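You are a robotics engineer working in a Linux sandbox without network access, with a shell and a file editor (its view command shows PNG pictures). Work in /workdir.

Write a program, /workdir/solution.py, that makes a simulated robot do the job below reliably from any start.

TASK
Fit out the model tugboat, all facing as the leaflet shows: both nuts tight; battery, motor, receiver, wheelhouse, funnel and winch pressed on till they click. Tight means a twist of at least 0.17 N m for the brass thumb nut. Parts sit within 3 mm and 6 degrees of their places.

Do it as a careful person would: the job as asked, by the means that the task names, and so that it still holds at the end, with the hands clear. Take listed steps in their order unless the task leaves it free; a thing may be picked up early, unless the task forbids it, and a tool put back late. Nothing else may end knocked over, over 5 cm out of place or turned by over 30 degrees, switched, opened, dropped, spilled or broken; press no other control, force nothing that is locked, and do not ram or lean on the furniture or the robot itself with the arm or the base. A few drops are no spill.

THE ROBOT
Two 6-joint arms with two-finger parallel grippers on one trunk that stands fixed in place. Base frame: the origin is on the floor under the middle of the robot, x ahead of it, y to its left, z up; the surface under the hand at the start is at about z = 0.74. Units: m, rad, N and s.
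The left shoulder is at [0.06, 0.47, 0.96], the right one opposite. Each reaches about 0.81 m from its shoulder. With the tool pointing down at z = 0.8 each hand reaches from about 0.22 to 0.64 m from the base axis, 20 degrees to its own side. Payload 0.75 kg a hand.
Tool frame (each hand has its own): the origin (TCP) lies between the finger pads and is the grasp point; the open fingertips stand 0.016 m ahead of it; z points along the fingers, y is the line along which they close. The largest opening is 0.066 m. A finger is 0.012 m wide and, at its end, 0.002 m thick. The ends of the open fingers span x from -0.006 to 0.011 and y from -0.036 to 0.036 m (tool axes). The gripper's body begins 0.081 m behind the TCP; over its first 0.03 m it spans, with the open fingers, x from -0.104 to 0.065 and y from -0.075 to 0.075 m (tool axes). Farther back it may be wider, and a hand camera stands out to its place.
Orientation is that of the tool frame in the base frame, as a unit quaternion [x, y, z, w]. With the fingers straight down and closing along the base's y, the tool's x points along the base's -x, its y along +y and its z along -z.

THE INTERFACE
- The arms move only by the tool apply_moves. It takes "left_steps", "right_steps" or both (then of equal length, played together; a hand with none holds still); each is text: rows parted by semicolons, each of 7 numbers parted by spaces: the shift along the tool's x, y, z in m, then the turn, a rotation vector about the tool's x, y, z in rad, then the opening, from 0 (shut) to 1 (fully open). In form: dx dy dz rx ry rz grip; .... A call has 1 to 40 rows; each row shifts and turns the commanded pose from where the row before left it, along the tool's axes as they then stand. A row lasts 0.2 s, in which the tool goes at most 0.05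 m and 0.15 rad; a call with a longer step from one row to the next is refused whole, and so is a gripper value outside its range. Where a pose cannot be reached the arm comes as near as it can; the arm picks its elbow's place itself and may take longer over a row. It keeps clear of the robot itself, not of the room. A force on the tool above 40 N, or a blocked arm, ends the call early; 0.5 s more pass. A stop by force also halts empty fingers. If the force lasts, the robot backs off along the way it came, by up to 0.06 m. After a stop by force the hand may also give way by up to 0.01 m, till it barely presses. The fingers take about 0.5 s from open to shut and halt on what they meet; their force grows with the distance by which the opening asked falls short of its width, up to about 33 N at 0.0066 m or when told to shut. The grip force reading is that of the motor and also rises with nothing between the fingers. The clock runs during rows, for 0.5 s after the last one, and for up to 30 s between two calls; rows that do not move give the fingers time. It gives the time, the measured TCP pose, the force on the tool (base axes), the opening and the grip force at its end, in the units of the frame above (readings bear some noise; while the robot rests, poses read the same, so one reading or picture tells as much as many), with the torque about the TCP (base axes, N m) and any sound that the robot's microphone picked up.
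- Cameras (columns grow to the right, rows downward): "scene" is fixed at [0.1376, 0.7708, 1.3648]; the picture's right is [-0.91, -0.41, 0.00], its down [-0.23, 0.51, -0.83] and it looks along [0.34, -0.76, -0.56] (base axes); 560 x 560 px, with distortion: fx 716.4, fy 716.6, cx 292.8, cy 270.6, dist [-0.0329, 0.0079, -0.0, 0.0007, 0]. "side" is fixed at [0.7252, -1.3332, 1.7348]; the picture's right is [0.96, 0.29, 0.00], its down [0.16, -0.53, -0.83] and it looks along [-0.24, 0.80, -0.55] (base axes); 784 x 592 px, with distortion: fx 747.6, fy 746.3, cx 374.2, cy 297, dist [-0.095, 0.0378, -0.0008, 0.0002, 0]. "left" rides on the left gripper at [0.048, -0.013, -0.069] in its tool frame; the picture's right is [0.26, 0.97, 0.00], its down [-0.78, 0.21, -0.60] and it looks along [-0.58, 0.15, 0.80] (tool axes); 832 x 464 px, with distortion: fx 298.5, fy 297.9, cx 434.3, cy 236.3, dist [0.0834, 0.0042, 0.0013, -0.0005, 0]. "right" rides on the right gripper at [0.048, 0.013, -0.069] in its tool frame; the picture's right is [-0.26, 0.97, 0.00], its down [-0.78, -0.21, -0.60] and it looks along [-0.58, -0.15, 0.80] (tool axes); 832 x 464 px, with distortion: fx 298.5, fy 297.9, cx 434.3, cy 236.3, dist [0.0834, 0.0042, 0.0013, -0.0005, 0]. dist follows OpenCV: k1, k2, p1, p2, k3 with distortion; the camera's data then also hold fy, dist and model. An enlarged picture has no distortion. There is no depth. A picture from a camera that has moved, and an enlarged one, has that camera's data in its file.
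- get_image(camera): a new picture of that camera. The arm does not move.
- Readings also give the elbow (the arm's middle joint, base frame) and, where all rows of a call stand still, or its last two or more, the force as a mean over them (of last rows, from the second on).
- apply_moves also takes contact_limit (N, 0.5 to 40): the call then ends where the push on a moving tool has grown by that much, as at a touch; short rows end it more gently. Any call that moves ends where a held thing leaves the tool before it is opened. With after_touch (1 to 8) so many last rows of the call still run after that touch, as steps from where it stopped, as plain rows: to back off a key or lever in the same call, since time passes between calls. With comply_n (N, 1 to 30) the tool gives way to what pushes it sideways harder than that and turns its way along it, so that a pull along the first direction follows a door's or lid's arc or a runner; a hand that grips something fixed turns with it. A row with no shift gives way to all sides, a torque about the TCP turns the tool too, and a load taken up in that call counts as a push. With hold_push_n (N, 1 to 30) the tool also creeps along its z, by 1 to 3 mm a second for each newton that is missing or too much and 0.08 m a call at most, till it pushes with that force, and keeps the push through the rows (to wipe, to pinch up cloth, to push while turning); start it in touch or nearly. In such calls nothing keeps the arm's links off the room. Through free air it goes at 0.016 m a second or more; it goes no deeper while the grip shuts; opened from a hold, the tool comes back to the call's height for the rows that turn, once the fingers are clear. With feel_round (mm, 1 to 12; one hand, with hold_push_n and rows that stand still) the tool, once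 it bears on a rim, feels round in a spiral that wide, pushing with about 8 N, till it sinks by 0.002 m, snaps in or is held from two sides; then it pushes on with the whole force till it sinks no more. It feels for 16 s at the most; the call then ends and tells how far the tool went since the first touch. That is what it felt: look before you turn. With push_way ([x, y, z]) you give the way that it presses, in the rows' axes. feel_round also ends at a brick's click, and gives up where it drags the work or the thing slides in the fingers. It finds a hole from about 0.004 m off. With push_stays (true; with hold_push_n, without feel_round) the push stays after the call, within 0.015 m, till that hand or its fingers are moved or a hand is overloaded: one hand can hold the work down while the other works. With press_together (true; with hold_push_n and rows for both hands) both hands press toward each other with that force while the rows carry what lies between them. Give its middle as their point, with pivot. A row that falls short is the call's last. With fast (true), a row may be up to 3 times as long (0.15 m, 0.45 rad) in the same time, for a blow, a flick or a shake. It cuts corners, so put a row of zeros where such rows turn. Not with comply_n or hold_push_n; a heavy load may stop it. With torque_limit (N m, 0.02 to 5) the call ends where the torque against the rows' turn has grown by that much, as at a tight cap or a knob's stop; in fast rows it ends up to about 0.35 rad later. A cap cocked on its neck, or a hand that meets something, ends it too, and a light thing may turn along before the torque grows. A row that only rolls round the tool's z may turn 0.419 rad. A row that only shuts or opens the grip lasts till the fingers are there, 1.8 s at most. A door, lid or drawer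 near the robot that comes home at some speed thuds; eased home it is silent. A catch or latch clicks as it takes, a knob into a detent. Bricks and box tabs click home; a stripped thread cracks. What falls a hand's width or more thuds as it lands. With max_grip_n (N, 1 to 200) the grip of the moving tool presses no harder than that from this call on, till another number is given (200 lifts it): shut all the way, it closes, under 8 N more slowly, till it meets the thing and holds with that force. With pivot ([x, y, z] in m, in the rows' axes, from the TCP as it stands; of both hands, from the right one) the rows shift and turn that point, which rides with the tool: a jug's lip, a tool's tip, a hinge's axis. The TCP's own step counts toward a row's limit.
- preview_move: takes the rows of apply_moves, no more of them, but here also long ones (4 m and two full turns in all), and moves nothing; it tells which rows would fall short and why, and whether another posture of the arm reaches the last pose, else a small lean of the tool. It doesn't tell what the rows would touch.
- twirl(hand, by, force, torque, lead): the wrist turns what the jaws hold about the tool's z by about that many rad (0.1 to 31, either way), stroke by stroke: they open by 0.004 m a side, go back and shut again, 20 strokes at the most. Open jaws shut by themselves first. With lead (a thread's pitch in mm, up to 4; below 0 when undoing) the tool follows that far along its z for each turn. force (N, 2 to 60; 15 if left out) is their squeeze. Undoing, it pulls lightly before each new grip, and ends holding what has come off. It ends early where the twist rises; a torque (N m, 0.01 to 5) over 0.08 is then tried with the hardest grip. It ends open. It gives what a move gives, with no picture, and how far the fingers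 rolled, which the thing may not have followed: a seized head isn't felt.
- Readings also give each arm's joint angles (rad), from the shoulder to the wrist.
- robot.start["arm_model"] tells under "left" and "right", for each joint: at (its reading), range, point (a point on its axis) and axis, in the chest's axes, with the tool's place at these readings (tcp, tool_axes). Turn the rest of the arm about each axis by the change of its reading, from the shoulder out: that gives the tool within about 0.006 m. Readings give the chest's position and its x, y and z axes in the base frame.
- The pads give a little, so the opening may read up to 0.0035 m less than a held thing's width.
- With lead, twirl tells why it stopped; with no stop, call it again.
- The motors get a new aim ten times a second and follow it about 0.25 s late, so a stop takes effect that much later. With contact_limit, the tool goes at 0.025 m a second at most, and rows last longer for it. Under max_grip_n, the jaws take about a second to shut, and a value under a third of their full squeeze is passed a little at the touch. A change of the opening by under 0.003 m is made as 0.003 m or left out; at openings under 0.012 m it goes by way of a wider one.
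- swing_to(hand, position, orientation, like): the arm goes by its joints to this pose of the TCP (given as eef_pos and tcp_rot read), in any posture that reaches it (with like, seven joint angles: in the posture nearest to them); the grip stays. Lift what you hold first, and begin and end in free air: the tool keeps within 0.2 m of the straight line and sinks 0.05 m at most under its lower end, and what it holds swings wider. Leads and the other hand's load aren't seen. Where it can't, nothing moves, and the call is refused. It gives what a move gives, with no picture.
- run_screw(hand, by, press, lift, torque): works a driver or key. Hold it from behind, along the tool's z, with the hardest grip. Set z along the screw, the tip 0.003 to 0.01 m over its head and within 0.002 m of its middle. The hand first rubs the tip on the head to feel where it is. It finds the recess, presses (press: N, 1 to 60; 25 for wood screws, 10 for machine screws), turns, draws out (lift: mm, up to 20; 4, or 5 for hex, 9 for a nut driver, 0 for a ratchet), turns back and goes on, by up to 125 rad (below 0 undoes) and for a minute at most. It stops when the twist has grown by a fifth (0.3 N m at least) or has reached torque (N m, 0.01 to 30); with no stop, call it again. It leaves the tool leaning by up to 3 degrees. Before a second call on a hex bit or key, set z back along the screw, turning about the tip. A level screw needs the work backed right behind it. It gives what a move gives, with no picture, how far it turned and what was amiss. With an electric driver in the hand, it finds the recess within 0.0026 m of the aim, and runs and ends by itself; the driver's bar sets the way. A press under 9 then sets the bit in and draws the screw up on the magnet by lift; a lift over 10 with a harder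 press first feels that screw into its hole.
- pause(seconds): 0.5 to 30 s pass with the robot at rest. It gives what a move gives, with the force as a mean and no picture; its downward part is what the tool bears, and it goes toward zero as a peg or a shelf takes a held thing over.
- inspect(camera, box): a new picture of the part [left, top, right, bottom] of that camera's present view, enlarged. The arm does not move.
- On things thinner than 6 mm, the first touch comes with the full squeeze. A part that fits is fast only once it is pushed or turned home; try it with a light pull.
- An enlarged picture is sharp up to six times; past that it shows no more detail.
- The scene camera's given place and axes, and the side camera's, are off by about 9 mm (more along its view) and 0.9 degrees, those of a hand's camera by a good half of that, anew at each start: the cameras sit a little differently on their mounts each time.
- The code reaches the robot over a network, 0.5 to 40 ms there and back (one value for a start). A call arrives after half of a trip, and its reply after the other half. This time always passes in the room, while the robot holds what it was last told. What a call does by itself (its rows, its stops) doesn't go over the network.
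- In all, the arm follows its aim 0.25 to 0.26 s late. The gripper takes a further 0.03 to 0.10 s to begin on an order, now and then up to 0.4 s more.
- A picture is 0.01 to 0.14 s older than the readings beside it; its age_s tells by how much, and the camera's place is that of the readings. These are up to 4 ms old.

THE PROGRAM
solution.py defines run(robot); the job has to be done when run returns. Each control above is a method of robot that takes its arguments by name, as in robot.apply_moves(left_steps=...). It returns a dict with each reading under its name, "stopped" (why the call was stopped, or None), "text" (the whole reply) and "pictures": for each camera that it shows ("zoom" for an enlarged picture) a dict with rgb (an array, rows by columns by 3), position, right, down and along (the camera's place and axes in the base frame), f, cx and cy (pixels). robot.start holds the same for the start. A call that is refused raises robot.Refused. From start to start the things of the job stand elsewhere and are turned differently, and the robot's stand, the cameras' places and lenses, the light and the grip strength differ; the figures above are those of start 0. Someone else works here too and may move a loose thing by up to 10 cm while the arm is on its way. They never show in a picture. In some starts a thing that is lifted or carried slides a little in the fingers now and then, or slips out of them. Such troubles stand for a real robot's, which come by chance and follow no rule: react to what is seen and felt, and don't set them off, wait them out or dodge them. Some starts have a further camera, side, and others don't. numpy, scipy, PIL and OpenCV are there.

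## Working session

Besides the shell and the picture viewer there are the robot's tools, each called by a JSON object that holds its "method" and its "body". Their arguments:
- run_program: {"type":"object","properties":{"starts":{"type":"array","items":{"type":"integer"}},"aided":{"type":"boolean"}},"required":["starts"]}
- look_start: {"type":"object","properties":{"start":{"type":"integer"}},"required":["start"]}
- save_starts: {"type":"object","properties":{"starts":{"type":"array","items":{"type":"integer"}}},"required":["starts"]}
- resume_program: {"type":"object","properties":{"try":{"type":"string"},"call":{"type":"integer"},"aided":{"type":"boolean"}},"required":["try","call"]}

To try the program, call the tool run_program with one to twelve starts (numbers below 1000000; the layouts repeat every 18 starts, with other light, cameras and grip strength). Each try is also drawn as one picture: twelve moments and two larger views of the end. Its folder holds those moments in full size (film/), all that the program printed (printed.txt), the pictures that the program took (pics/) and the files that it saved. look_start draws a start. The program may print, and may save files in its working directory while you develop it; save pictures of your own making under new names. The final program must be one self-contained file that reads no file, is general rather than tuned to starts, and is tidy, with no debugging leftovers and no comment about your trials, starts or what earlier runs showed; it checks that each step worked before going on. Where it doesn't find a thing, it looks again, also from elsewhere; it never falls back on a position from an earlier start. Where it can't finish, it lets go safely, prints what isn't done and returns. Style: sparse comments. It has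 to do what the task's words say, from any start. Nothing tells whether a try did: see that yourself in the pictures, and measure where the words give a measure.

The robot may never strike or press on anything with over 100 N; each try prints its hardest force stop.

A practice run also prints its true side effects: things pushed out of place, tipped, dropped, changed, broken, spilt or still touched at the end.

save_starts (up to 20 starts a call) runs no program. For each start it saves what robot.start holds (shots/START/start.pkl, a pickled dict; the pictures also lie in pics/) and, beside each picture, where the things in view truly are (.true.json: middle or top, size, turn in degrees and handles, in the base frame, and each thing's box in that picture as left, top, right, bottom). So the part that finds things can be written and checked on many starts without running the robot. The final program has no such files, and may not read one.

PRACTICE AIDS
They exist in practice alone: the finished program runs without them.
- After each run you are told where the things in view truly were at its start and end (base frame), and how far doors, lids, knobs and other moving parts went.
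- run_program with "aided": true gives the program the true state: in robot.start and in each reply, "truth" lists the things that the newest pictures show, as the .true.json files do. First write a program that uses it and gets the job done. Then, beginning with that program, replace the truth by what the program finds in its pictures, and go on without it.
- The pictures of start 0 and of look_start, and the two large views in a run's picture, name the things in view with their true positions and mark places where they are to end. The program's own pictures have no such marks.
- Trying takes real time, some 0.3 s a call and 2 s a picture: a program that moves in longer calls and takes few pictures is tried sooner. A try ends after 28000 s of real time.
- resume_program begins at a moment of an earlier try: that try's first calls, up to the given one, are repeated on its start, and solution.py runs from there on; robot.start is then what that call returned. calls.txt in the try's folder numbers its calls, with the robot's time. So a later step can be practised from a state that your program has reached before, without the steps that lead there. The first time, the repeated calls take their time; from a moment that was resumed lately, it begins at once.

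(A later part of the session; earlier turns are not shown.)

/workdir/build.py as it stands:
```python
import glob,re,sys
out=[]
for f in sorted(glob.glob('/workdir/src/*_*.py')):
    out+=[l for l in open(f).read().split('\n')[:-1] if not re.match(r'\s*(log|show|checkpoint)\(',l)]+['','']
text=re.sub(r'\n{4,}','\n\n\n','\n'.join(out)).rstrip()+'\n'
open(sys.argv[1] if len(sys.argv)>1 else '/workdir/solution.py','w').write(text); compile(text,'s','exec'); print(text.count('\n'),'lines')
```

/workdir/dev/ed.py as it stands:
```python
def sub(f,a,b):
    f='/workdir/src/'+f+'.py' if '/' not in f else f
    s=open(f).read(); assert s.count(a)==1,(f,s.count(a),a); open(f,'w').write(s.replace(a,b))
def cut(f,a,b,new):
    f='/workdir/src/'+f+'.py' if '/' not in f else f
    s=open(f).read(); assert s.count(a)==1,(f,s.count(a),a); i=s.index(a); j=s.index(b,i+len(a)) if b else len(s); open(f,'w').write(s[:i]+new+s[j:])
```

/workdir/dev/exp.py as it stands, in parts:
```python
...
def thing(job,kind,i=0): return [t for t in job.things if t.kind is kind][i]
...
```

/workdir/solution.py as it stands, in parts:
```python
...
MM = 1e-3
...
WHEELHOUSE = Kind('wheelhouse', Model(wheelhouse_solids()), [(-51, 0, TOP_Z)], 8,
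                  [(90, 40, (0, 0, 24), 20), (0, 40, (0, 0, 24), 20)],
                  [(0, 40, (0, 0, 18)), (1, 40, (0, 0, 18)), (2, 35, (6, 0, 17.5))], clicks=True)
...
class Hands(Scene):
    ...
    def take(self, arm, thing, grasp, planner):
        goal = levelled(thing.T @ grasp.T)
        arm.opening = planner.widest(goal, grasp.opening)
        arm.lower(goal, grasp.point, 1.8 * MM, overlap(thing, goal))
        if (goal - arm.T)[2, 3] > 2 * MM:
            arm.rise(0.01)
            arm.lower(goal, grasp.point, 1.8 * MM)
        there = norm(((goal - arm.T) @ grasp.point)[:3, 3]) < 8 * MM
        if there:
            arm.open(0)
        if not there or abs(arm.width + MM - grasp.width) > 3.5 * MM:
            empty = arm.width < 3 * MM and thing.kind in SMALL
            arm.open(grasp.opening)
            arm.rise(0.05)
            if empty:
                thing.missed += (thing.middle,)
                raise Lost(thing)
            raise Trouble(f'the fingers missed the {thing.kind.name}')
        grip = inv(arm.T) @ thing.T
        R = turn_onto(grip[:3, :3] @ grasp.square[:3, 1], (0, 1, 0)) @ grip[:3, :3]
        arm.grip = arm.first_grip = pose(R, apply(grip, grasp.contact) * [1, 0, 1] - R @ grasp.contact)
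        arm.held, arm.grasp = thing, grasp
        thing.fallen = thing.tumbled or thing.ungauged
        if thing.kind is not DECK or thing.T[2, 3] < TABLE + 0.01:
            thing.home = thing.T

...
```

```bash
cd /workdir; cat src/m_job.py src/z_run.py; cat src/g_parts.py
```

```text
# ---------------------------------------------------------------- the job

NEAR = 0.372
ALL_SEATS = np.array([raised(seat, kind.height / 2) for kind in KINDS for seat in kind.seats])


class Job(Hands):
    def ease(self, T):
        """By how much the hardest seat of a hull at T is within reach from straight above."""
        tools = np.array([upright(p) for p in (T @ ALL_SEATS)[:, :3, 3]])
        return np.max([arm.chain.slack(raised(tools, 0.05)) for arm in self.arms], 0).min()

    def free_way(self, *ignored):
        """How the hull can be drawn toward the robot."""
        planner = self.planner(self.hull)
        planner.others = [other for other in planner.others if other not in ignored]
        steps = np.arange(0, max(self.hull.T[0, 3] - NEAR, 0) + MM, 4 * MM)
        spare = planner.spare(planner.footprints(np.array([shift(-d, 0, 0) @ laid(self.hull.T) for d in steps])))
        free = np.logical_and.accumulate(spare >= np.clip(spare[0] - MM, MM, 9 * MM))
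        return np.array([-steps[free].max(initial=0), 0, 0])

    def clear_deck(self):
        """Lays the loose deck along the table's edge."""
        planner, T = self.planner(self.deck), laid(self.deck.T)
        square = yaw_of(T) + wrap(2 * (yaw_of(self.hull.T) - yaw_of(T))) / 2
        poses = np.array([flat((x, T[1, 3] + y, TABLE), yaw) for x in np.arange(0.243, T[0, 3], 0.005)
                          for y in np.arange(-0.06, 0.061, 0.02) for yaw in (yaw_of(T), square)]).reshape(-1, 4, 4)
        poses = poses[planner.spare(planner.footprints(poses)) > 5 * MM] if len(poses) else poses
        front = np.array([apply(S, DECK.model.points)[:, 0].max() for S in (T, *poses)])
        if front.min() < front[0] - 0.01:
            arm, grasp, place = planner.to_table(poses, 150 * front[1:] + 10 * np.abs(poses[:, 1, 3] - T[1, 3]))
            if self.approach(arm, self.deck, grasp):
                self.take(arm, self.deck, grasp, planner)
                self.lift(arm)
                self.set_down(arm, place)
                self.see_lying(arm.picture(), self.deck)

    def make_room(self, thing):
        """Draws the hull into easy reach, as far as the other things let it; tells whether it tried to."""
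        handle = self.hull if self.deck.seat is None else self.deck
        easy = self.ease(self.hull.T) > (0.012 if handle is self.hull else 0.002)
        perched = handle is self.hull and self.deck.T[2, 3] > TABLE + 0.01
        if perched or easy and handle.done and not thing.give:
            return False
        way = self.free_way()
        short = handle is self.hull and self.ease(shift(*way) @ self.hull.T) < 0.012
        if short and self.free_way(self.deck)[0] < way[0] - 0.012:
            self.clear_deck()
            way = self.free_way()
        if norm(way) < (0.03 if easy else 0.01):
            return False
        log('room', np.round(way, 3), round(self.ease(self.hull.T), 3), round(self.ease(shift(*way) @ self.hull.T), 3))
        planner = self.planner(handle)
        arm, grasp, _ = planner.to_table((shift(*way) @ handle.T)[None], np.zeros(1))
        if self.approach(arm, handle, grasp):
            self.take(arm, handle, grasp, planner)
            self.drag(arm, way)
            self.let_go(arm)
            self.hull.done = True
            if handle is self.deck and not any(other.started for other in self.things):
                handle.done, handle.tries, handle.home = False, 0, handle.T
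            else:
                self.see_boat(arm.picture(), NUDGED * 4)
        return True

    def choose(self, kind, seat):
        """Of the parts of a kind that are left, the one that lies most toward this seat's end or side."""
        left = [thing for thing in self.things if thing.kind is kind and not thing.done]
        toward = self.hull.T[:3, :3] @ (seat - np.mean(kind.seats, 0))[:3, 3]
        return max(left, key=lambda thing: thing.T[:3, 3] @ toward)

    def advance(self, thing, seat):
        """Takes a part one move nearer to its seat."""
        planner = self.planner(thing)
        arm, grasp = planner.toward(laid(self.hull.T) @ seat)
        if thing.kind is DECK and thing.T[2, 3] < TABLE + 0.01:
            self.use(arm)
            arm.opening = FULL_OPEN
            arm.travel(raised(self.hull.T @ seat @ grasp.T, 0.04))
            self.see_boat(arm.picture())
        if not self.approach(arm, thing, grasp):
            return
        self.take(arm, thing, grasp, planner)
        if thing.ungauged and grasp.width < 0.02 and not grasp.skew:
            return self.gauge(arm)
        self.lift(arm)
        turn, place = planner.next_place(arm, self.hull.T @ seat)
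        if turn is None:
            return self.set_down(arm, place)
        seat = seat @ turn
        for _ in range(3):
            self.hover(arm, seat)
            checkpoint(self, 'over', thing, seat, arm)
            if self.insert(arm, seat):
                self.press(arm, (14, 22, 27) if thing.kind.clicks else (4,))
                thing.seat, thing.arm, thing.tool = seat, arm, inv(self.hull.T) @ arm.T
                thing.done = arm.snapped and thing.kind.clicks
                self.let_go(arm)
                if thing.kind is DECK:
                    self.move_boat(laid(thing.T @ inv(seat)))
                return
            arm.rise(0.04)
        thing.fallen = True
        raise Trouble('it does not go in')

    def fasten(self, thing):
        """Checks a part that was set in, and presses or screws it home. One that sits badly counts as loose again."""
        arm, kind = thing.arm, thing.kind
        self.use(arm)
        arm.opening = max(arm.opening, 0.034)
        over = raised(self.hull.T @ thing.tool, 0.045)
        if norm(gap(over, arm.T)[:3]) > 0.02:
            arm.travel(over)
        thing.tries += 1
        placed = thing.started or self.inspect_seat(arm.picture(), thing)
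        if kind.clicks:
            self.press_from_above(thing)
            thing.done = arm.snapped
        elif kind is not NUT:
            thing.done = placed or self.inspect_seat(self.look_at(thing.middle), thing) or thing.tries > 2
        elif placed or thing.tries > 2:
            thing.started = True
            return self.tighten(thing)
        if not thing.done:
            thing.seat, thing.fallen = None, True

    def free_hands(self):
        for arm in self.arms:
            if arm.held and arm.held.seat is None:
                self.set_down(arm, arm.held.home)
            elif arm.held:
                self.let_go(arm)

    def pending(self):
        """The seats that are still to be filled, in the leaflet's order: (kind, number) pairs."""
        done = [thing.kind for thing in self.things if thing.done]
        return [(kind, k) for kind in KINDS for k in range(done.count(kind), len(kind.seats))]

    def take_step(self, thing, seat):
        fetching, self.attempt = self.attempt and self.attempt[0] is thing, None
        self.free_hands()
        if any(arm.jolted for arm in self.arms):
            self.arms[0].jolted = self.arms[1].jolted = False
            if fetching and thing.seat is None and thing.kind in SMALL:
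                thing.lost = thing.fallen = True
            self.see_after_knock()
        for other in self.things:
            if other.lost and (other is thing or other.kind not in SMALL):
                self.find_again(other)
        if thing.seat is not None:
            self.fasten(thing)
        elif not self.make_room(thing):
            self.advance(thing, seat)

    def fit(self, kind, number):
        """Works on a seat for as long as it is the next one."""
        thing, why = self.choose(kind, kind.seats[number]), 'it does not go in'
        self.arms[0].knocks = self.arms[1].knocks = 0
        while self.pending()[:1] == [(kind, number)]:
            thing.steps += 1
            if thing.steps > 36 or thing.give > 3 or sum(arm.knocks for arm in self.arms) > 4:
                raise Trouble(f'the {kind.name} could not be fitted: {why}')
            try:
                self.take_step(thing, kind.seats[number])
            except Trouble as trouble:
                log(type(trouble).__name__.upper(), trouble)
                why = str(trouble)
                if isinstance(trouble, Lost):
                    trouble.thing.lost = True
                    trouble.thing.fallen |= trouble.thing.kind in SMALL
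                elif isinstance(trouble, Stuck):
                    thing.give += 1.5
                elif self.attempt:
                    self.attempt[0].shunned += self.attempt[1:]
        self.hull.missed = self.deck.missed = ()
        self.move_boat(self.hull.T)

    def prepare(self):
        views = self.survey()
        self.calibrate(views)
        self.find_parts(views)

    def withdraw(self):
        """Lets go of what is held and takes both hands clear."""
        for _ in range(3):
            with contextlib.suppress(Trouble, self.robot.Refused):
                self.free_hands()
                for arm in self.arms:
                    self.park(arm)
                return


def run(robot):
    job = Job(robot)
    try:
        job.prepare()
        while job.pending():
            job.fit(*job.pending()[0])
    except Exception as trouble:
        print('Stopped:', trouble)
    job.withdraw()
    left = [kind.name for kind, _ in job.pending()]
    print('Not fitted: ' + ', '.join(left) if left else 'The tugboat is fitted out.')


# ---------------------------------------------------------------- the parts (mm, z from the foot)

def socket(length, width):
    return box(-length, length, -width, width, -0.02, 1)


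def wheelhouse_solids():
    solids = paint(WHITE, box(-19, 19, -19, 19, 0, 32.3), block(-21.6, 21.6, 21.6, 32.3, 35, 1.5))
    solids += paint(FRAME, socket(9.8, 6.7))
    solids += paint(BRASS, roller(39.2, 4.3, -15.7, -6.1, 0.6, 0, 12))
    solids += paint(DOOR, box(18, 19.3, -6.1, 6.1, 1.7, 26.3))
    for c in (-11.5, 0, 11.5):
        solids += paint(DARK, box(-19.3, -18, c - 4.5, c + 4.5, 19.3, 28.6),
                        *(box(c - 4.5, c + 4.5, s * 18, s * 19.3, 19.3, 28.6) for s in (-1, 1)))
    return solids


class Kind:
    """A sort of part. Seats are places in the hull's axes; depth is how far it sinks into one,
    and perch how much of that is left to press or screw once it is set in.
    A grip is (way of closing in degrees, width, the contact's middle, height of the fingertips).
    A hold, for a part that has tumbled, is (axis of closing, width, the contact's middle).
    Turns are the angles by which it may be turned and look the same."""

    def __init__(self, name, model, seats, depth, grips, holds=(), turns=(0,), clicks=False, perch=0):
        self.name, self.model, self.clicks = name, model, clicks
        self.depth, self.perch = depth * MM, max(perch, clicks) * MM
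        self.seats = [shift(*np.multiply(seat, MM)) for seat in seats]
        self.grips, self.holds = grips, holds
        self.turns = np.array([flat((0, 0, 0), turn * DEG) for turn in turns])
        self.round = len(turns) > 2
        self.height = model.high[:, 2].max()
        self.crown = UP * 200 * (1 - model.entry(UP * 200, np.zeros((1, 3)))[0])
        self.radius = norm(model.points[:, :2]).max()
        self.shell = surface(model.points, 10 * MM)
        self.middle = np.average((model.low + model.high) / 2, 0, (model.high - model.low).prod(1))
        self.size = norm(self.shell - self.middle).max()

    def unlike(self, A, B):
        """Above 1 where two poses of the part are plainly not the same."""
        D = inv(A) @ B @ self.turns
        turn = np.arccos(np.clip((np.trace(D, axis1=1, axis2=2).max() - 2) / 2, -1, 1))
        return max(norm(apply(A, self.middle) - apply(B, self.middle)) / (9 * MM), turn / (20 * DEG))

    def rests(self):
        """The poses that the part can topple into, the upright one first."""
        planes, downs = ConvexHull(self.model.points).equations, [-UP]
        for down in (*np.eye(3), *-np.eye(3)[:2], np.array([0.7, 0, -0.7])):
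            for _ in range(12):
                down = planes[(planes[:, :3] @ down / -(planes[:, :3] @ self.middle + planes[:, 3])).argmax(), :3]
            if self.round:
                down = np.array([norm(down[:2]), 0, down[2]])
            alike = self.turns[:, :3, :3] @ down @ np.transpose(downs)
            if (alike if len(self.model.solids) > 1 else abs(alike)).max() < 0.97:
                downs.append(down)
        poses = [pose(turn_onto(down, -UP), UP * (self.model.points @ down).max()) for down in downs[1:]]
        return np.array([np.eye(4)] + [shift(*-apply(T, self.middle)[:2], 0) @ T for T in poses])

    def resting(self):
        return [self.model] + [self.model.moved(T) for T in self.rests[1:]]

    def looks(self, rest):
        return [self.resting[rest], self.resting[rest].glinting] if self is NUT else [self.resting[rest]]


HULL = Kind('hull', hull_model(), [], 0, [(90, 5, (x, y, 75), 67) for x in (-22, 18) for y in (-53.6, 53.6)])
ANY_WAY, TOP_Z = range(0, 360, 15), RIM_Z + ROOF_Z
BAR = Kind('ballast bar', Model(paint(LEAD, box(-22, 22, -7, 7, 0, 16, 1))),
           [(-28, 34, FLOOR_Z), (-28, -34, FLOOR_Z)], 4.8, [(0, 44, (0, 0, 11), 8), (90, 14, (0, 0, 10), 5)],
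           [(0, 44, (0, 0, 8)), (1, 14, (0, 0, 8)), (2, 16, (0, 0, 8))], (0, 180))
BATTERY = Kind('battery', Model(paint(YELLOW, block(-28, 28, 15, 0, 28.2, 4))
                                + paint(BLACK, block(12.8, 23.2, 15.15, 10.4, 28.35, 4),
                                        *(peg(18, y, 2.2, -0.02, 1, n=12) for y in (-6, 6)))),
               [(-37, 0, FLOOR_Z)], 3.8, [(90, 30, (0, 0, 16), 8), (0, 56, (0, 0, 16), 8)],
               [(0, 56, (0, 0, 14)), (1, 30, (0, 0, 14)), (2, 28, (0, 0, 14))], clicks=True)
MOTOR = Kind('motor', Model(paint(BLACK, box(-17, 17, -13, 13, 0, 11.3), roller(19, 10.3, -21, -17.5, 0.6, 0))
                            + paint(STEEL, roller(19, 12, -18, 18, 3, 0))
                            + paint(RED, roller(19, 4.05, 18, 31, 0.7, 0, 12))),
             [(37, 0, FLOOR_Z)], 5.7, [(90, 26, (0, 0, 9), 4), (0, 50, (5, 0, 19), 9)],
             [(0, 52, (5, 0, 19)), (1, 26, (0, 0, 9)), (1, 24, (0, 0, 19)), (2, 31, (0, 0, 15.5))], clicks=True)
SERVO = Kind('servo', Model(paint(BLUE, box(-11.5, 11.5, -6, 6, 0, 21.7), peg(5.5, 0, 4.8, 21.7, 27, 0.6))
                            + paint(WHITE, box(3, 8, -10, 10, 27, 29))),
             [(95.1, 20, FLOOR_Z)], 7.7, [(0, 23, (0, 0, 16), 11), (90, 12, (-6, 0, 15), 10)],
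             [(0, 23, (0, 0, 12)), (0, 23, (0, 2, 12)), (0, 23, (0, -2, 12)),
              (1, 12, (-3, 0, 12)), (2, 22, (-7, 0, 11)), (2, 29, (5, 0, 14.5))])
RECEIVER = Kind('receiver', Model(paint(RED, block(-11, 11, 16, 0, 15.6, 1.5))
                                  + paint(BLACK, box(-5.9, 5.9, -9.9, 9.9, 15, 16)) + paint(DOOR, socket(3.2, 9.2))),
                [(-91, 0, FLOOR_Z)], 5.7, [(90, 32, (0, 0, 9), 4), (0, 22, (0, 0, 9), 4)],
                [(0, 22, (0, 0, 8)), (1, 32, (0, 0, 8)), (2, 16, (0, 0, 8))], (0, 180), True)
DECK = Kind('deck', deck_model(), [(0, 0, RIM_Z)], STUD_TOP - RIM_Z, [(90, 44, (0, 0, 14), 7)])
NUT = Kind('thumb nut', Model(paint(BRASS, lathe((0, 0, 0), [(7, 0), (12.5, 5.5), (12.5, 16)], n=32))
                              + paint(DARK, drum(3.3, -0.02, 16.02))),
           [(x, 0, RIM_Z + PLATE_Z) for x in (-STUD_X, STUD_X)], STUD_TOP - RIM_Z - PLATE_Z,
           [(90, 25, (0, 0, 10), 5)], [(1, 25, (0, 0, 10)), (2, 16, (0, 0, 8))], ANY_WAY, perch=7)
WHEELHOUSE = Kind('wheelhouse', Model(wheelhouse_solids()), [(-51, 0, TOP_Z)], 8,
                  [(90, 40, (0, 0, 24), 20), (0, 40, (0, 0, 24), 20)],
                  [(0, 40, (0, 0, 18)), (1, 40, (0, 0, 18)), (2, 35, (6, 0, 17.5))], clicks=True)
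FUNNEL = Kind('funnel', Model([(drum(13, a, b), colour) for a, b, colour in
                               ((0, 20, ORANGE), (20, 28, WHITE), (28, 34, ORANGE), (34, 42, BLACK))]
                              + paint(DOOR, drum(4.6, -0.02, 1))),
              [(3, 0, TOP_Z)], 8, [(90, 26, (0, 0, 26), 18)], [(1, 26, (0, 0, 21)), (2, 42, (0, 0, 21))], ANY_WAY, True)
WINCH = Kind('winch', Model(paint(BLACK, box(-10, 10, -14, 14, 0, 9.3),
                                  *(lathe((0, 0, 16.8), [(9, s * 9.5), (9, s * 11.5)], 1) for s in (-1, 1)))
                            + paint(ROPE, lathe((0, 0, 16.8), [(6, -9.5), (6, 9.5)], 1))),
             [(49.3, 0, TOP_Z)], 8, [(90, 28, (0, 0, 7), 3.5), (0, 20, (0, 0, 7), 3.5)],
             [(0, 20, (0, 0, 8)), (1, 28, (0, 0, 8)), (1, 24, (0, 0, 17)), (2, 24, (0, 0, 12))], (0, 180), True)
KINDS = (BAR, BATTERY, MOTOR, SERVO, RECEIVER, DECK, NUT, WHEELHOUSE, FUNNEL, WINCH)
SMALL = [kind for kind in KINDS if kind is not DECK]
VIVID = (BATTERY, RECEIVER)
ON_SIDE = np.abs(BAR.rests[:, 2, 1]).argmax()
```

```bash
cd /workdir; ls runs | tail -20; grep -h "shut" runs/05[2]*/printed.txt runs/045*/printed.txt 2>/dev/null | awk '$3==0.04 || $4==0.04' | head -50
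```

```text
046_start82
046_start83
046_start86
047_start78
048_start106
048_start107
048_start90
048_start91
048_start92
048_start93
048_start94
048_start96
052_start100
052_start101
052_start114
052_start124
052_start95
052_start97
052_start98
052_start99
```

```bash
cd /workdir; cat L.sh; grep -h "shut" runs/05[2]*/printed.txt runs/045*/printed.txt 2>/dev/null | grep " 0.04 " | head -50; cat src/j_plan.py | head -120
```

```text
#!/bin/bash
# compact log: L.sh run [width] 
grep -hE "^(=====|plan|room|LOST|STUCK|GAVE|  REFUSED|TROUBLE|again|doubt|END)|#[0-9]+ " runs/$1/log.txt | grep -v "^ *\[" | sed -E -e 's/apply_moves //; s/the commanded pose.*//; s/ballast //; s/stopped in row/stop/; s/tool went since the first touch//; s/it sank and bears again, or is held from two sides/sank/' -e "s/\{'hold_push_n': ([0-9]*)\}/p\1/; s/\{'hold_push_n': 5, 'feel_round': 4\}/feel/; s/\{'torque_limit': ([0-9.]*)\}.*torque grew.*/tq\1/" -e 's/^plan [a-z ]* (left|right) w ([0-9]*) tilt (-?[0-9]*) skew (-?[0-9]*) cost ([0-9.]*) .*/\1 \2 t\3 s\4 c\5/; s/ s0 / /; s/left/L/; s/right/R/; s/: the force on the tool passed its limit at/ /; s/ \(the readings.*//; s/\| heard: //; s/ is not where it was//; s/\((L|R) hand\)//; s/call //; s/the fingers missed.*/missed/; s/=====//' | cut -c1-${2:-90} | awk '/^ [a-z ]* [0-9]+ t [0-9]+/{printf "\n"} {printf "%s | ", $0}' | tr -s ' '; echo


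# ---------------------------------------------------------------- grasps and ways

GAP = 4 * MM
PLATFORM_X, PLATFORM_Z = 0.168, 0.845
SKEWS = np.array([0, -10, 10, -20, 20, -30, 30]) * DEG
TILTS = np.r_[-45:46:5, -42.5, 42.5, -47.5, 47.5] * DEG
DETOUR = 4.0
YAWS = np.array([flat((0, 0, 0), yaw * DEG) for yaw in range(0, 360, 30)])


def laid(T):
    return flat((*T[:2, 3], TABLE), yaw_of(T))


def rested(T):
    """The pose laid flat on the table, unless it is well above it."""
    return laid(T) if T[2, 3] < TABLE + 8 * MM else T


class Stuck(Trouble):
    pass


class Thing:
    """Its seat is its pose in the hull's axes once it is set in; it is done once it is also fast.
    A lost thing has to be looked for; a fallen one may lie any way up; it was missed where it was sought in vain.
    Give tells how much of the usual margins may be spent on getting at it; shunned are the grasps that went wrong."""

    seat, arm, missed, shunned, give, tries, steps = None, None, (), (), 0.0, 0, 0
    done = started = lost = fallen = False

    def __init__(self, kind, T):
        self.kind, self.model, self.T = kind, kind.model, T

    @property
    def tumbled(self):
        return self.T[2, 2] < np.cos(20 * DEG)

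    @property
    def ungauged(self):
        """Only the fingers can tell whether a fallen bar lies on its foot or on its side."""
        return self.kind is BAR and self.fallen and not self.tumbled

    @property
    def rest(self):
        """Which of its kind's rests it is nearest to."""
        ups = (self.kind.turns[:, None, :3, :3] @ self.kind.rests[:, 2, :3, None])[..., 0]
        return (ups @ self.T[2, :3]).max(0).argmax()

    def settled(self):
        """The rest that it topples into, and that rest's level pose."""
        R = self.kind.rests[self.rest]
        T = max(self.T @ self.kind.turns, key=lambda T: T[2, :3] @ R[2, :3])
        return self.rest, rested(T @ inv(R))

    @property
    def top(self):
        return (self.kind.shell @ self.T[2, :3]).max() + self.T[2, 3]

    @property
    def middle(self):
        return apply(self.T, self.kind.middle)


class Grasp:
    """A tool pose in a part's axes. A skewed one turns the part square as the fingers shut."""

    skew = 0

    def __init__(self, kind, T, width, contact, point):
        self.T = self.square = T @ inv(point)
        self.width, self.contact, self.point, self.opening = width, contact, point, width + 2 * GAP
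        if kind in SMALL:
            sound = abs(span(kind.model, self.T) - width) < 2.5 * MM
        else:
            sound = kind.model.room(apply(self.T, BODY_POINTS) - UP * 4 * MM).min() > 3 * MM
        self.cost = 0 if sound else np.inf

    def skewed(self, skew):
        other = copy.copy(self)
        other.skew, other.opening = skew, self.width / np.cos(skew) + 18 * MM * abs(np.tan(skew)) + 2 * GAP
        other.cost += (skew / (0.2 if self.width < 0.042 else 0.1)) ** 2 if other.opening <= FULL_OPEN else np.inf
        return other


@functools.cache
def grasps(kind):
    found = []
    for (way, width, (x, y, z), tip), turn, tilt in itertools.product(kind.grips, (-90, 90), TILTS):
        contact = np.array([x, y, max(z, tip + (z - tip) * np.cos(tilt) + 5 * abs(np.sin(tilt)))]) * MM
        point = shift(*(TIP - UP * (z - tip) * MM))
        found.append(Grasp(kind, upright(contact, (way + turn) * DEG, tilt), width * MM, contact, point))
    return found


@functools.cache
def turning_grasps(kind):
    """Grasps from all round, for a part that has tumbled."""
    found = []
    for (axis, width, contact), side, tilt in itertools.product(kind.holds, (1, -1), np.arange(0, 360, 5) * DEG):
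        y, z = np.eye(3)[axis] * side, np.eye(3)[axis - 1]
        T = pose(np.c_[np.cross(y, z), y, z] @ rot([0, tilt, 0]), np.multiply(contact, MM))
        found.append(Grasp(kind, T, width * MM, T[:3, 3], shift(*(TIP - UP * 2 * MM))))
    return [grasp for grasp in found if grasp.cost == 0]


def swivel(p, angle):
    return flat(p, angle) @ shift(*-p)


def levelled(tools):
    """Tool poses swung about the fingertips till the fingers close on the level."""
    y = tools[..., :3, 1] * [1, 1, 0] + 1e-9
    x = np.cross(y, tools[..., :3, 2]) + 1e-18
    out = tools.copy()
    out[..., :3, :3] = np.stack([v / norm(v)[..., None] for v in (x, y, np.cross(x, y))], -1)
    out[..., :3, 3] += (tools - out)[..., :3, :3] @ TIP
    return out
```

```bash
cd /workdir; grep -h "shut" runs/05[2]*/log.txt runs/045*/log.txt 2>/dev/null | grep " 0.04 " | awk '{print $2,$3,$4}' | sort | uniq -c | head -50; grep -n "grasp.width\|\.width" src/*.py | grep -v "^src/l_hands"
```

```text
      1 0.004 0.005 [
      1 0.013 0.014 [-3.14
      1 0.0131 0.014 [-0.11
      1 0.0131 0.014 [-0.86
      1 0.0131 0.014 [-1.14
      1 0.0234 0.025 [-0.58
      1 0.0234 0.025 [0.4
      1 0.0237 0.025 [-0.01
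      1 0.0238 0.025 [-0.57
      1 0.0243 0.026000000000000002 [
      1 0.0244 0.026000000000000002 [-0.31
      1 0.0247 0.026000000000000002 [-0.3
      1 0.025 0.026000000000000002 [-0.36
      1 0.025 0.026000000000000002 [1.66
      1 0.0273 0.028 [-0.33
      1 0.0313 0.032 [-1.17
      1 0.0315 0.032 [-0.25
      1 0.0391 0.04 [-1.32
      1 0.0392 0.04 [0.28
      1 0.0393 0.04 [1.25
      1 0.0394 0.04 [
      1 0.0395 0.04 [-0.69
      1 0.0396 0.04 [-0.42
      2 0.0397 0.04 [
      1 0.0398 0.04 [
      1 0.0398 0.04 [-0.21
      1 0.0398 0.04 [-0.38
      1 0.04 0.04 [-0.42
      1 0.04 0.04 [-1.05
      1 0.04 0.04 [1.11
      1 0.0403 0.04 [-1.76
      1 0.0418 0.04 [-0.79
      1 0.0419 0.04 [
      1 0.0421 0.04 [
      1 0.0428 0.04 [
      1 0.043 0.04 [
      2 0.0432 0.044 [
      1 0.0433 0.044 [
      1 0.0433 0.044 [-0.24
src/h_arm.py:50:        self.aim, self.adrift, self.opening = self.read, True, self.width
src/h_arm.py:62:        self.width = reply[self.side + '_width']
src/h_arm.py:107:            if self.width < self.grasp.width - 5 * MM or 'left the tool' in str(self.reply['stopped']):
src/h_arm.py:198:        view.arm, view.width, view.q = self, self.width, self.q
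src/i_find.py:11:    return [(fingers(round(view.width, 4)), inv(view.arm.calibration.mount))]
src/i_find.py:110:    model, mount = fingers(round(view.width, 4)), view.arm.calibration.nominal
src/j_plan.py:74:        self.width, self.contact, self.point, self.opening = width, contact, point, width + 2 * GAP
src/j_plan.py:83:        other.skew, other.opening = skew, self.width / np.cos(skew) + 18 * MM * abs(np.tan(skew)) + 2 * GAP
src/j_plan.py:84:        other.cost += (skew / (0.2 if self.width < 0.042 else 0.1)) ** 2 if other.opening <= FULL_OPEN else np.inf
src/j_plan.py:161:        free = self.room(arm.chain.within(tools).reshape(-1, 4, 4), arm.width, apply(arm.grip, self.kind.shell))
src/j_plan.py:245:        log('plan', self.kind.name, self.arms[arm].side, 'w', round(chosen.width / MM), 'tilt', round(np.arcsin((T @ chosen.T)[2, 0]) / DEG), 'skew', round(chosen.skew / DEG), 'cost', round(picks[arm, grasp, skew, turn], 1), round(onward[arm, grasp], 1))
src/j_plan.py:255:            onward = direct = np.tile([0 if grasp.width < 0.02 else np.inf for grasp in self.choice], (2, 1))
src/j_plan.py:284:        actual.T, actual.cost, actual.opening = inv(arm.grip), 0, actual.width + 1.5 * GAP
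src/m_job.py:86:        if thing.ungauged and grasp.width < 0.02 and not grasp.skew:
```

```bash
cd /workdir/dev; cat > e1.py <<'E'
from ed import *
sub('l_hands',"""        if not there or abs(arm.width + MM - grasp.width) > 3.5 * MM:
""","""        eaves = MM if thing.kind is WHEELHOUSE else 0
        if not there or not -3.5 * MM < arm.width + MM - grasp.width < 3.5 * MM + eaves:
""")
E
python3 e1.py; cd ..; python3 build.py; awk 'length>120' solution.py | wc -l; diff solution.py sol_052.py; grep -n "log(\|show(\|checkpoint(\|open(" solution.py | grep -v "arm.open\|def open\|self.open" ; python3 -m pyflakes solution.py 2>&1 | head; cp solution.py sol_053.py
```

```text
2472 lines
0
2087,2088c2087
<         eaves = MM if thing.kind is WHEELHOUSE else 0
<         if not there or not -3.5 * MM < arm.width + MM - grasp.width < 3.5 * MM + eaves:
---
>         if not there or abs(arm.width + MM - grasp.width) > 3.5 * MM:
153:            tones.append(np.log(np.outer(0.72 + 0.28 * self.facets[-1][:, 2], colour) + 24))
184:        other, tops = copy.copy(self), (self.planes[:, 2] > 0.99) & (self.tones.max(1) > np.log(120))
185:        other.tones = np.where(tops[:, None], np.log(255 + 24), self.tones)
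261:        return cv2.GaussianBlur(np.log(self.rgb.astype(np.float32) + 24), (0, 0), sigma)
285:    tone, normal = np.tile(np.log(np.add(TABLE_GREY, 24)), (len(X), 1)), np.zeros((len(X), 3))
1212:    ground = np.median(sample(tone, uv[shown]), 0) if shown.sum() > 20 else np.log(np.add(TABLE_GREY, 24))
1319:        tone = model.tones[face] - np.log(np.add(TABLE_GREY, 24))
1426:    uv, index, grey = view.project(X), index.reshape(X.shape[:2]), np.log(np.add(TABLE_GREY, 24))
python3.13: No module named pyflakes
```

{"method": "run_program", "body": {"starts": [102,103,104,105,108,109,110,111]}}

```text
start 102: the program ran to its end; ended at 1564 s after 784 calls; force stops 0; side effects: none; picture: runs/054_start102/film.png
truly, at the start (base frame, m): open tugboat hull middle [0.468, 0.062, 0.788], turned -92.0 degrees; green tugboat deck middle [0.287, 0.06, 0.754], turned -89.0 degrees; blue rudder servo middle [0.566, -0.092, 0.754], turned 7.0 degrees; ballast bar middle [0.463, -0.201, 0.748], turned 94.0 degrees; ballast bar middle [0.398, -0.157, 0.748], turned -149.0 degrees; yellow battery pack middle [0.319, 0.269, 0.754], turned 89.0 degrees; drive motor middle [0.571, 0.282, 0.755], turned -112.0 degrees; red radio receiver middle [0.449, 0.29, 0.748], turned -84.0 degrees; brass thumb nut middle [0.721, -0.176, 0.748], turned 77.0 degrees; brass thumb nut middle [0.254, -0.213, 0.748], turned -165.0 degrees; white wheelhouse middle [0.576, 0.179, 0.762], turned 9.0 degrees; orange funnel middle [0.575, -0.035, 0.761], turned 177.0 degrees; towing winch middle [0.409, -0.238, 0.753], turned 175.0 degrees; capstan drum middle [0.443, -0.39, 0.778], turned -90.0 degrees
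truly, at the end (base frame, m): open tugboat hull middle [0.384, 0.071, 0.788], turned -89.0 degrees; green tugboat deck middle [0.385, 0.07, 0.836], turned -89.0 degrees; blue rudder servo middle [0.406, -0.028, 0.792], turned -89.0 degrees; ballast bar middle [0.418, 0.095, 0.786], turned 91.0 degrees; ballast bar middle [0.35, 0.094, 0.786], turned -89.0 degrees; yellow battery pack middle [0.384, 0.103, 0.793], turned -89.0 degrees; drive motor middle [0.386, 0.023, 0.793], turned -88.0 degrees; red radio receiver middle [0.382, 0.157, 0.786], turned -89.0 degrees; brass thumb nut middle [0.381, 0.191, 0.834], turned -170.0 degrees; brass thumb nut middle [0.387, -0.059, 0.834], turned 41.0 degrees; white wheelhouse middle [0.384, 0.117, 0.866], turned -89.0 degrees; orange funnel middle [0.385, 0.063, 0.865], turned -170.0 degrees; towing winch middle [0.386, 0.017, 0.857], turned -89.0 degrees; brass crown nut middle [0.313, -0.58, 0.748], turned 90.0 degrees; capstan drum middle [0.443, -0.39, 0.778], turned -90.0 degrees; planked capstan base middle [0.453, -0.55, 0.798], turned -90.0 degrees
The tugboat is fitted out.

start 103: the program ran to its end; ended at 1676 s after 803 calls; force stops 0; side effects: none; picture: runs/054_start103/film.png
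truly, at the start (base frame, m): open tugboat hull middle [0.426, 0.137, 0.788], turned -90.0 degrees; green tugboat deck middle [0.28, 0.097, 0.754], turned -91.0 degrees; blue rudder servo middle [0.312, -0.185, 0.754], turned 143.0 degrees; ballast bar middle [0.317, -0.132, 0.748], turned 75.0 degrees; ballast bar middle [0.542, 0.139, 0.748], turned 132.0 degrees; yellow battery pack middle [0.533, 0.283, 0.754], turned 156.0 degrees; drive motor middle [0.404, 0.346, 0.755], turned -18.0 degrees; red radio receiver middle [0.54, 0.064, 0.748], turned 90.0 degrees; brass thumb nut middle [0.389, -0.102, 0.748], turned 37.0 degrees; brass thumb nut middle [0.564, 0.013, 0.748], turned -115.0 degrees; white wheelhouse middle [0.307, 0.342, 0.762], turned 22.0 degrees; orange funnel middle [0.534, -0.161, 0.761], turned 120.0 degrees; towing winch middle [0.381, -0.268, 0.753], turned 133.0 degrees; capstan drum middle [0.393, -0.34, 0.778], turned -90.0 degrees
truly, at the end (base frame, m): open tugboat hull middle [0.36, 0.151, 0.788], turned -85.0 degrees; green tugboat deck middle [0.359, 0.151, 0.836], turned -85.0 degrees; blue rudder servo middle [0.389, 0.053, 0.792], turned -85.0 degrees; ballast bar middle [0.324, 0.171, 0.786], turned 95.0 degrees; ballast bar middle [0.391, 0.177, 0.786], turned -85.0 degrees; yellow battery pack middle [0.357, 0.183, 0.793], turned -85.0 degrees; drive motor middle [0.364, 0.103, 0.793], turned -85.0 degrees; red radio receiver middle [0.352, 0.237, 0.786], turned -85.0 degrees; brass thumb nut middle [0.372, 0.022, 0.834], turned 71.0 degrees; brass thumb nut middle [0.349, 0.271, 0.834], turned 132.0 degrees; white wheelhouse middle [0.355, 0.198, 0.866], turned -85.0 degrees; orange funnel middle [0.36, 0.144,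 0.865], turned -163.0 degrees; towing winch middle [0.364, 0.098, 0.857], turned -85.0 degrees; brass crown nut middle [0.263, -0.53, 0.748], turned 90.0 degrees; planked capstan base middle [0.403, -0.5, 0.798], turned -90.0 degrees; capstan drum middle [0.393, -0.34, 0.778], turned -90.0 degrees
The tugboat is fitted out.

start 104: the program ran to its end; ended at 1588 s after 771 calls; force stops 0; side effects: none; picture: runs/054_start104/film.png
truly, at the start (base frame, m): open tugboat hull middle [0.518, 0.011, 0.788], turned -90.0 degrees; green tugboat deck middle [0.375, 0.003, 0.754], turned -91.0 degrees; blue rudder servo middle [0.531, -0.267, 0.754], turned 163.0 degrees; ballast bar middle [0.478, -0.22, 0.748], turned -170.0 degrees; ballast bar middle [0.699, -0.249, 0.748], turned -129.0 degrees; yellow battery pack middle [0.43, 0.254, 0.754], turned -150.0 degrees; drive motor middle [0.624, 0.199, 0.755], turned 150.0 degrees; red radio receiver middle [0.578, 0.269, 0.748], turned 24.0 degrees; brass thumb nut middle [0.335, -0.303, 0.748], turned -64.0 degrees; brass thumb nut middle [0.359, -0.219, 0.748], turned -67.0 degrees; white wheelhouse middle [0.312, 0.265, 0.762], turned 146.0 degrees; orange funnel middle [0.611, -0.171, 0.761], turned 27.0 degrees; towing winch middle [0.604, -0.313, 0.753], turned 124.0 degrees; capstan drum middle [0.493, -0.44, 0.778], turned -90.0 degrees; planked capstan base middle [0.503, -0.6, 0.798], turned -90.0 degrees; brass crown nut middle [0.363, -0.63, 0.748], turned 90.0 degrees
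truly, at the end (base frame, m): open tugboat hull middle [0.358, 0.021, 0.788], turned -82.0 degrees; green tugboat deck middle [0.357, 0.021, 0.836], turned -82.0 degrees; blue rudder servo middle [0.391, -0.075, 0.792], turned -82.0 degrees; ballast bar middle [0.321, 0.039, 0.786], turned 98.0 degrees; ballast bar middle [0.388, 0.049, 0.786], turned 98.0 degrees; yellow battery pack middle [0.353, 0.053, 0.793], turned -82.0 degrees; drive motor middle [0.364, -0.027, 0.793], turned -82.0 degrees; red radio receiver middle [0.346, 0.106, 0.786], turned 98.0 degrees; brass thumb nut middle [0.376, -0.108, 0.834], turned -37.0 degrees; brass thumb nut middle [0.341, 0.14, 0.834], turned -165.0 degrees; white wheelhouse middle [0.351, 0.067, 0.866], turned -82.0 degrees; orange funnel middle [0.358, 0.014, 0.865], turned 69.0 degrees; towing winch middle [0.365, -0.032, 0.857], turned -82.0 degrees; brass crown nut middle [0.363, -0.63, 0.748], turned 90.0 degrees; capstan drum middle [0.493, -0.44, 0.778], turned -90.0 degrees; planked capstan base middle [0.503, -0.6, 0.798], turned -90.0 degrees
The tugboat is fitted out.

start 105: the program ran to its end; ended at 1453 s after 718 calls; force stops 0; side effects: none; picture: runs/054_start105/film.png
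truly, at the start (base frame, m): open tugboat hull middle [0.469, 0.096, 0.788], turned -92.0 degrees; green tugboat deck middle [0.304, 0.028, 0.754], turned 96.0 degrees; blue rudder servo middle [0.582, 0.137, 0.754], turned -80.0 degrees; ballast bar middle [0.495, -0.109, 0.748], turned -46.0 degrees; ballast bar middle [0.607, -0.077, 0.748], turned -45.0 degrees; yellow battery pack middle [0.356, 0.317, 0.754], turned -55.0 degrees; drive motor middle [0.455, 0.321, 0.755], turned -121.0 degrees; red radio receiver middle [0.258, 0.261, 0.748], turned -153.0 degrees; brass thumb nut middle [0.374, -0.267, 0.748], turned 69.0 degrees; brass thumb nut middle [0.442, -0.268, 0.748], turned -133.0 degrees; white wheelhouse middle [0.594, 0.209, 0.762], turned -61.0 degrees; orange funnel middle [0.558, -0.284, 0.761], turned -160.0 degrees; towing winch middle [0.346, -0.187, 0.753], turned -36.0 degrees; capstan drum middle [0.443, -0.39, 0.778], turned -90.0 degrees; tugboat leaflet middle [0.756, 0.034, 0.873], turned -92.0 degrees
truly, at the end (base frame, m): open tugboat hull middle [0.389, 0.113, 0.788], turned -90.0 degrees; green tugboat deck middle [0.39, 0.112, 0.836], turned -90.0 degrees; blue rudder servo middle [0.409, 0.013, 0.792], turned -90.0 degrees; ballast bar middle [0.355, 0.136, 0.786], turned -90.0 degrees; ballast bar middle [0.423, 0.136, 0.786], turned 90.0 degrees; yellow battery pack middle [0.389, 0.146, 0.793], turned -90.0 degrees; red radio receiver middle [0.389, 0.2, 0.786], turned 90.0 degrees; brass thumb nut middle [0.39, -0.016, 0.834], turned 18.0 degrees; brass thumb nut middle [0.389, 0.234, 0.834], turned 14.0 degrees; white wheelhouse middle [0.39, 0.159, 0.866], turned -90.0 degrees; orange funnel middle [0.39,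 0.105, 0.865], turned 85.0 degrees; towing winch middle [0.39, 0.059, 0.857], turned -90.0 degrees; brass crown nut middle [0.313, -0.58, 0.748], turned 90.0 degrees; capstan drum middle [0.443, -0.39, 0.778], turned -90.0 degrees; planked capstan base middle [0.453, -0.55, 0.798], turned -90.0 degrees; capstan bar middle [0.348, -0.775, 0.757], turned -88.0 degrees
The tugboat is fitted out.

start 108: the program ran to its end; ended at 1721 s after 799 calls; force stops 0; side effects: none; picture: runs/054_start108/film.png
truly, at the start (base frame, m): open tugboat hull middle [0.473, 0.038, 0.788], turned -96.0 degrees; green tugboat deck middle [0.31, 0.04, 0.754], turned -94.0 degrees; blue rudder servo middle [0.564, -0.174, 0.754], turned 40.0 degrees; ballast bar middle [0.611, -0.144, 0.748], turned -109.0 degrees; ballast bar middle [0.428, -0.24, 0.748], turned 72.0 degrees; yellow battery pack middle [0.284, 0.266, 0.754], turned 176.0 degrees; drive motor middle [0.604, 0.227, 0.755], turned 147.0 degrees; red radio receiver middle [0.525, 0.272, 0.748], turned 34.0 degrees; brass thumb nut middle [0.47, -0.18, 0.748], turned 79.0 degrees; brass thumb nut middle [0.254, -0.175, 0.748], turned 144.0 degrees; white wheelhouse middle [0.377, 0.323, 0.762], turned -44.0 degrees; orange funnel middle [0.591, -0.271, 0.761], turned 119.0 degrees; towing winch middle [0.536, -0.233, 0.753], turned 12.0 degrees; capstan drum middle [0.443, -0.39, 0.778], turned -90.0 degrees
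truly, at the end (base frame, m): open tugboat hull middle [0.384, 0.044, 0.788], turned -93.0 degrees; green tugboat deck middle [0.385, 0.045, 0.836], turned -93.0 degrees; blue rudder servo middle [0.4, -0.056, 0.792], turned -92.0 degrees; ballast bar middle [0.42, 0.066, 0.786], turned 87.0 degrees; ballast bar middle [0.352, 0.069, 0.786], turned -93.0 degrees; yellow battery pack middle [0.386, 0.077, 0.793], turned -93.0 degrees; drive motor middle [0.382, -0.004, 0.793], turned -93.0 degrees; red radio receiver middle [0.388, 0.131, 0.786], turned 88.0 degrees; brass thumb nut middle [0.39, 0.165, 0.834], turned -91.0 degrees; brass thumb nut middle [0.379, -0.085, 0.834], turned 24.0 degrees; white wheelhouse middle [0.387, 0.091, 0.866], turned -93.0 degrees; orange funnel middle [0.384, 0.037, 0.865], turned 170.0 degrees; towing winch middle [0.382, -0.009, 0.857], turned 87.0 degrees; brass crown nut middle [0.313, -0.58, 0.748], turned 90.0 degrees; capstan drum middle [0.443, -0.39, 0.778], turned -90.0 degrees; planked capstan base middle [0.453, -0.55, 0.798], turned -90.0 degrees
The tugboat is fitted out.

start 109: the program ran to its end; ended at 1878 s after 907 calls; force stops 0; side effects: none; picture: runs/054_start109/film.png
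truly, at the start (base frame, m): open tugboat hull middle [0.462, 0.078, 0.788], turned -91.0 degrees; green tugboat deck middle [0.281, 0.069, 0.754], turned -91.0 degrees; blue rudder servo middle [0.715, -0.284, 0.754], turned -17.0 degrees; ballast bar middle [0.569, 0.021, 0.748], turned 86.0 degrees; ballast bar middle [0.585, -0.119, 0.748], turned -122.0 degrees; yellow battery pack middle [0.33, 0.319, 0.754], turned 71.0 degrees; drive motor middle [0.439, 0.293, 0.755], turned -103.0 degrees; red radio receiver middle [0.611, 0.111, 0.748], turned 9.0 degrees; brass thumb nut middle [0.627, -0.216, 0.748], turned -80.0 degrees; brass thumb nut middle [0.362, -0.268, 0.748], turned -23.0 degrees; white wheelhouse middle [0.572, 0.32, 0.762], turned 18.0 degrees; orange funnel middle [0.409, -0.175, 0.761], turned -108.0 degrees; towing winch middle [0.54, -0.221, 0.753], turned 11.0 degrees; capstan drum middle [0.443, -0.39, 0.778], turned -90.0 degrees
truly, at the end (base frame, m): open tugboat hull middle [0.381, 0.088, 0.788], turned -85.0 degrees; green tugboat deck middle [0.382, 0.088, 0.836], turned -85.0 degrees; blue rudder servo middle [0.409, -0.01, 0.792], turned -85.0 degrees; ballast bar middle [0.345, 0.109, 0.786], turned -85.0 degrees; ballast bar middle [0.413, 0.115, 0.786], turned -86.0 degrees; yellow battery pack middle [0.378, 0.121, 0.793], turned -85.0 degrees; drive motor middle [0.385, 0.04, 0.793], turned -85.0 degrees; red radio receiver middle [0.374, 0.174, 0.786], turned 95.0 degrees; brass thumb nut middle [0.371, 0.208, 0.834], turned -35.0 degrees; brass thumb nut middle [0.392, -0.041, 0.834], turned 42.0 degrees; white wheelhouse middle [0.378, 0.134, 0.866], turned -85.0 degrees; orange funnel middle [0.382, 0.08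, 0.865], turned -104.0 degrees; towing winch middle [0.386, 0.035, 0.857], turned 95.0 degrees; brass crown nut middle [0.313, -0.58, 0.748], turned 90.0 degrees; capstan drum middle [0.443, -0.39, 0.778], turned -90.0 degrees; planked capstan base middle [0.453, -0.55, 0.798], turned -90.0 degrees
The tugboat is fitted out.

start 110: the program ran to its end; ended at 1529 s after 749 calls; force stops 0; side effects: none; picture: runs/054_start110/film.png
truly, at the start (base frame, m): open tugboat hull middle [0.519, 0.167, 0.788], turned -88.0 degrees; green tugboat deck middle [0.357, 0.159, 0.754], turned -88.0 degrees; blue rudder servo middle [0.523, -0.207, 0.754], turned -27.0 degrees; ballast bar middle [0.591, -0.237, 0.748], turned -35.0 degrees; ballast bar middle [0.63, 0.138, 0.748], turned 61.0 degrees; yellow battery pack middle [0.614, 0.386, 0.754], turned -76.0 degrees; drive motor middle [0.49, 0.41, 0.755], turned -5.0 degrees; red radio receiver middle [0.659, 0.218, 0.748], turned 153.0 degrees; brass thumb nut middle [0.663, -0.062, 0.748], turned -127.0 degrees; brass thumb nut middle [0.405, -0.087, 0.748], turned -17.0 degrees; white wheelhouse middle [0.349, 0.406, 0.762], turned 152.0 degrees; orange funnel middle [0.641, 0.078, 0.761], turned -70.0 degrees; towing winch middle [0.383, -0.238, 0.753], turned -174.0 degrees; capstan drum middle [0.493, -0.29, 0.778], turned -90.0 degrees; brass crown nut middle [0.363, -0.48, 0.748], turned 90.0 degrees
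truly, at the end (base frame, m): open tugboat hull middle [0.43, 0.17, 0.788], turned -86.0 degrees; green tugboat deck middle [0.431, 0.17, 0.836], turned -86.0 degrees; blue rudder servo middle [0.458, 0.072, 0.792], turned -86.0 degrees; ballast bar middle [0.394, 0.19, 0.786], turned -86.0 degrees; ballast bar middle [0.462, 0.196, 0.786], turned 94.0 degrees; yellow battery pack middle [0.428, 0.202, 0.793], turned -86.0 degrees; drive motor middle [0.434, 0.122, 0.793], turned -86.0 degrees; red radio receiver middle [0.424, 0.256, 0.786], turned -86.0 degrees; brass thumb nut middle [0.421, 0.29, 0.834], turned -83.0 degrees; brass thumb nut middle [0.44, 0.041, 0.834], turned 14.0 degrees; white wheelhouse middle [0.427, 0.216, 0.866], turned -86.0 degrees; orange funnel middle [0.431, 0.162, 0.865], turned 41.0 degrees; towing winch middle [0.435, 0.116, 0.857], turned -86.0 degrees; brass crown nut middle [0.363, -0.48, 0.748], turned 90.0 degrees; capstan bar middle [0.398, -0.675, 0.757], turned -88.0 degrees; capstan bar middle [0.44, -0.675, 0.757], turned -93.0 degrees
The tugboat is fitted out.

start 111: the program ran to its end; ended at 1522 s after 750 calls; force stops 0; side effects: none; picture: runs/054_start111/film.png
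truly, at the start (base frame, m): open tugboat hull middle [0.468, 0.161, 0.788], turned -90.0 degrees; green tugboat deck middle [0.299, 0.108, 0.754], turned 85.0 degrees; blue rudder servo middle [0.638, 0.065, 0.754], turned -110.0 degrees; ballast bar middle [0.412, -0.048, 0.748], turned -86.0 degrees; ballast bar middle [0.632, -0.06, 0.748], turned 33.0 degrees; yellow battery pack middle [0.531, 0.362, 0.754], turned 7.0 degrees; drive motor middle [0.569, 0.27, 0.755], turned -96.0 degrees; red radio receiver middle [0.593, 0.02, 0.748], turned -72.0 degrees; brass thumb nut middle [0.527, -0.199, 0.748], turned -48.0 degrees; brass thumb nut middle [0.322, -0.16, 0.748], turned 84.0 degrees; white wheelhouse middle [0.319, 0.332, 0.762], turned -64.0 degrees; orange funnel middle [0.501, -0.112, 0.761], turned 6.0 degrees; towing winch middle [0.459, -0.038, 0.753], turned 62.0 degrees; capstan drum middle [0.443, -0.29, 0.778], turned -90.0 degrees
truly, at the end (base frame, m): open tugboat hull middle [0.375, 0.162, 0.788], turned -87.0 degrees; green tugboat deck middle [0.376, 0.161, 0.836], turned -87.0 degrees; blue rudder servo middle [0.401, 0.063, 0.792], turned -86.0 degrees; ballast bar middle [0.34, 0.183, 0.786], turned 93.0 degrees; ballast bar middle [0.407, 0.187, 0.786], turned -87.0 degrees; yellow battery pack middle [0.373, 0.194, 0.793], turned -87.0 degrees; drive motor middle [0.378, 0.114, 0.793], turned -87.0 degrees; red radio receiver middle [0.37, 0.248, 0.786], turned 93.0 degrees; brass thumb nut middle [0.382, 0.033, 0.834], turned -76.0 degrees; brass thumb nut middle [0.368, 0.282, 0.834], turned -86.0 degrees; white wheelhouse middle [0.373, 0.208, 0.866], turned -87.0 degrees; orange funnel middle [0.376, 0.154, 0.865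], turned -102.0 degrees; towing winch middle [0.379, 0.108, 0.857], turned 93.0 degrees; brass crown nut middle [0.313, -0.48, 0.748], turned 90.0 degrees; planked capstan base middle [0.453, -0.45, 0.798], turned -90.0 degrees; capstan bar middle [0.348, -0.675, 0.757], turned -88.0 degrees
The tugboat is fitted out.
```

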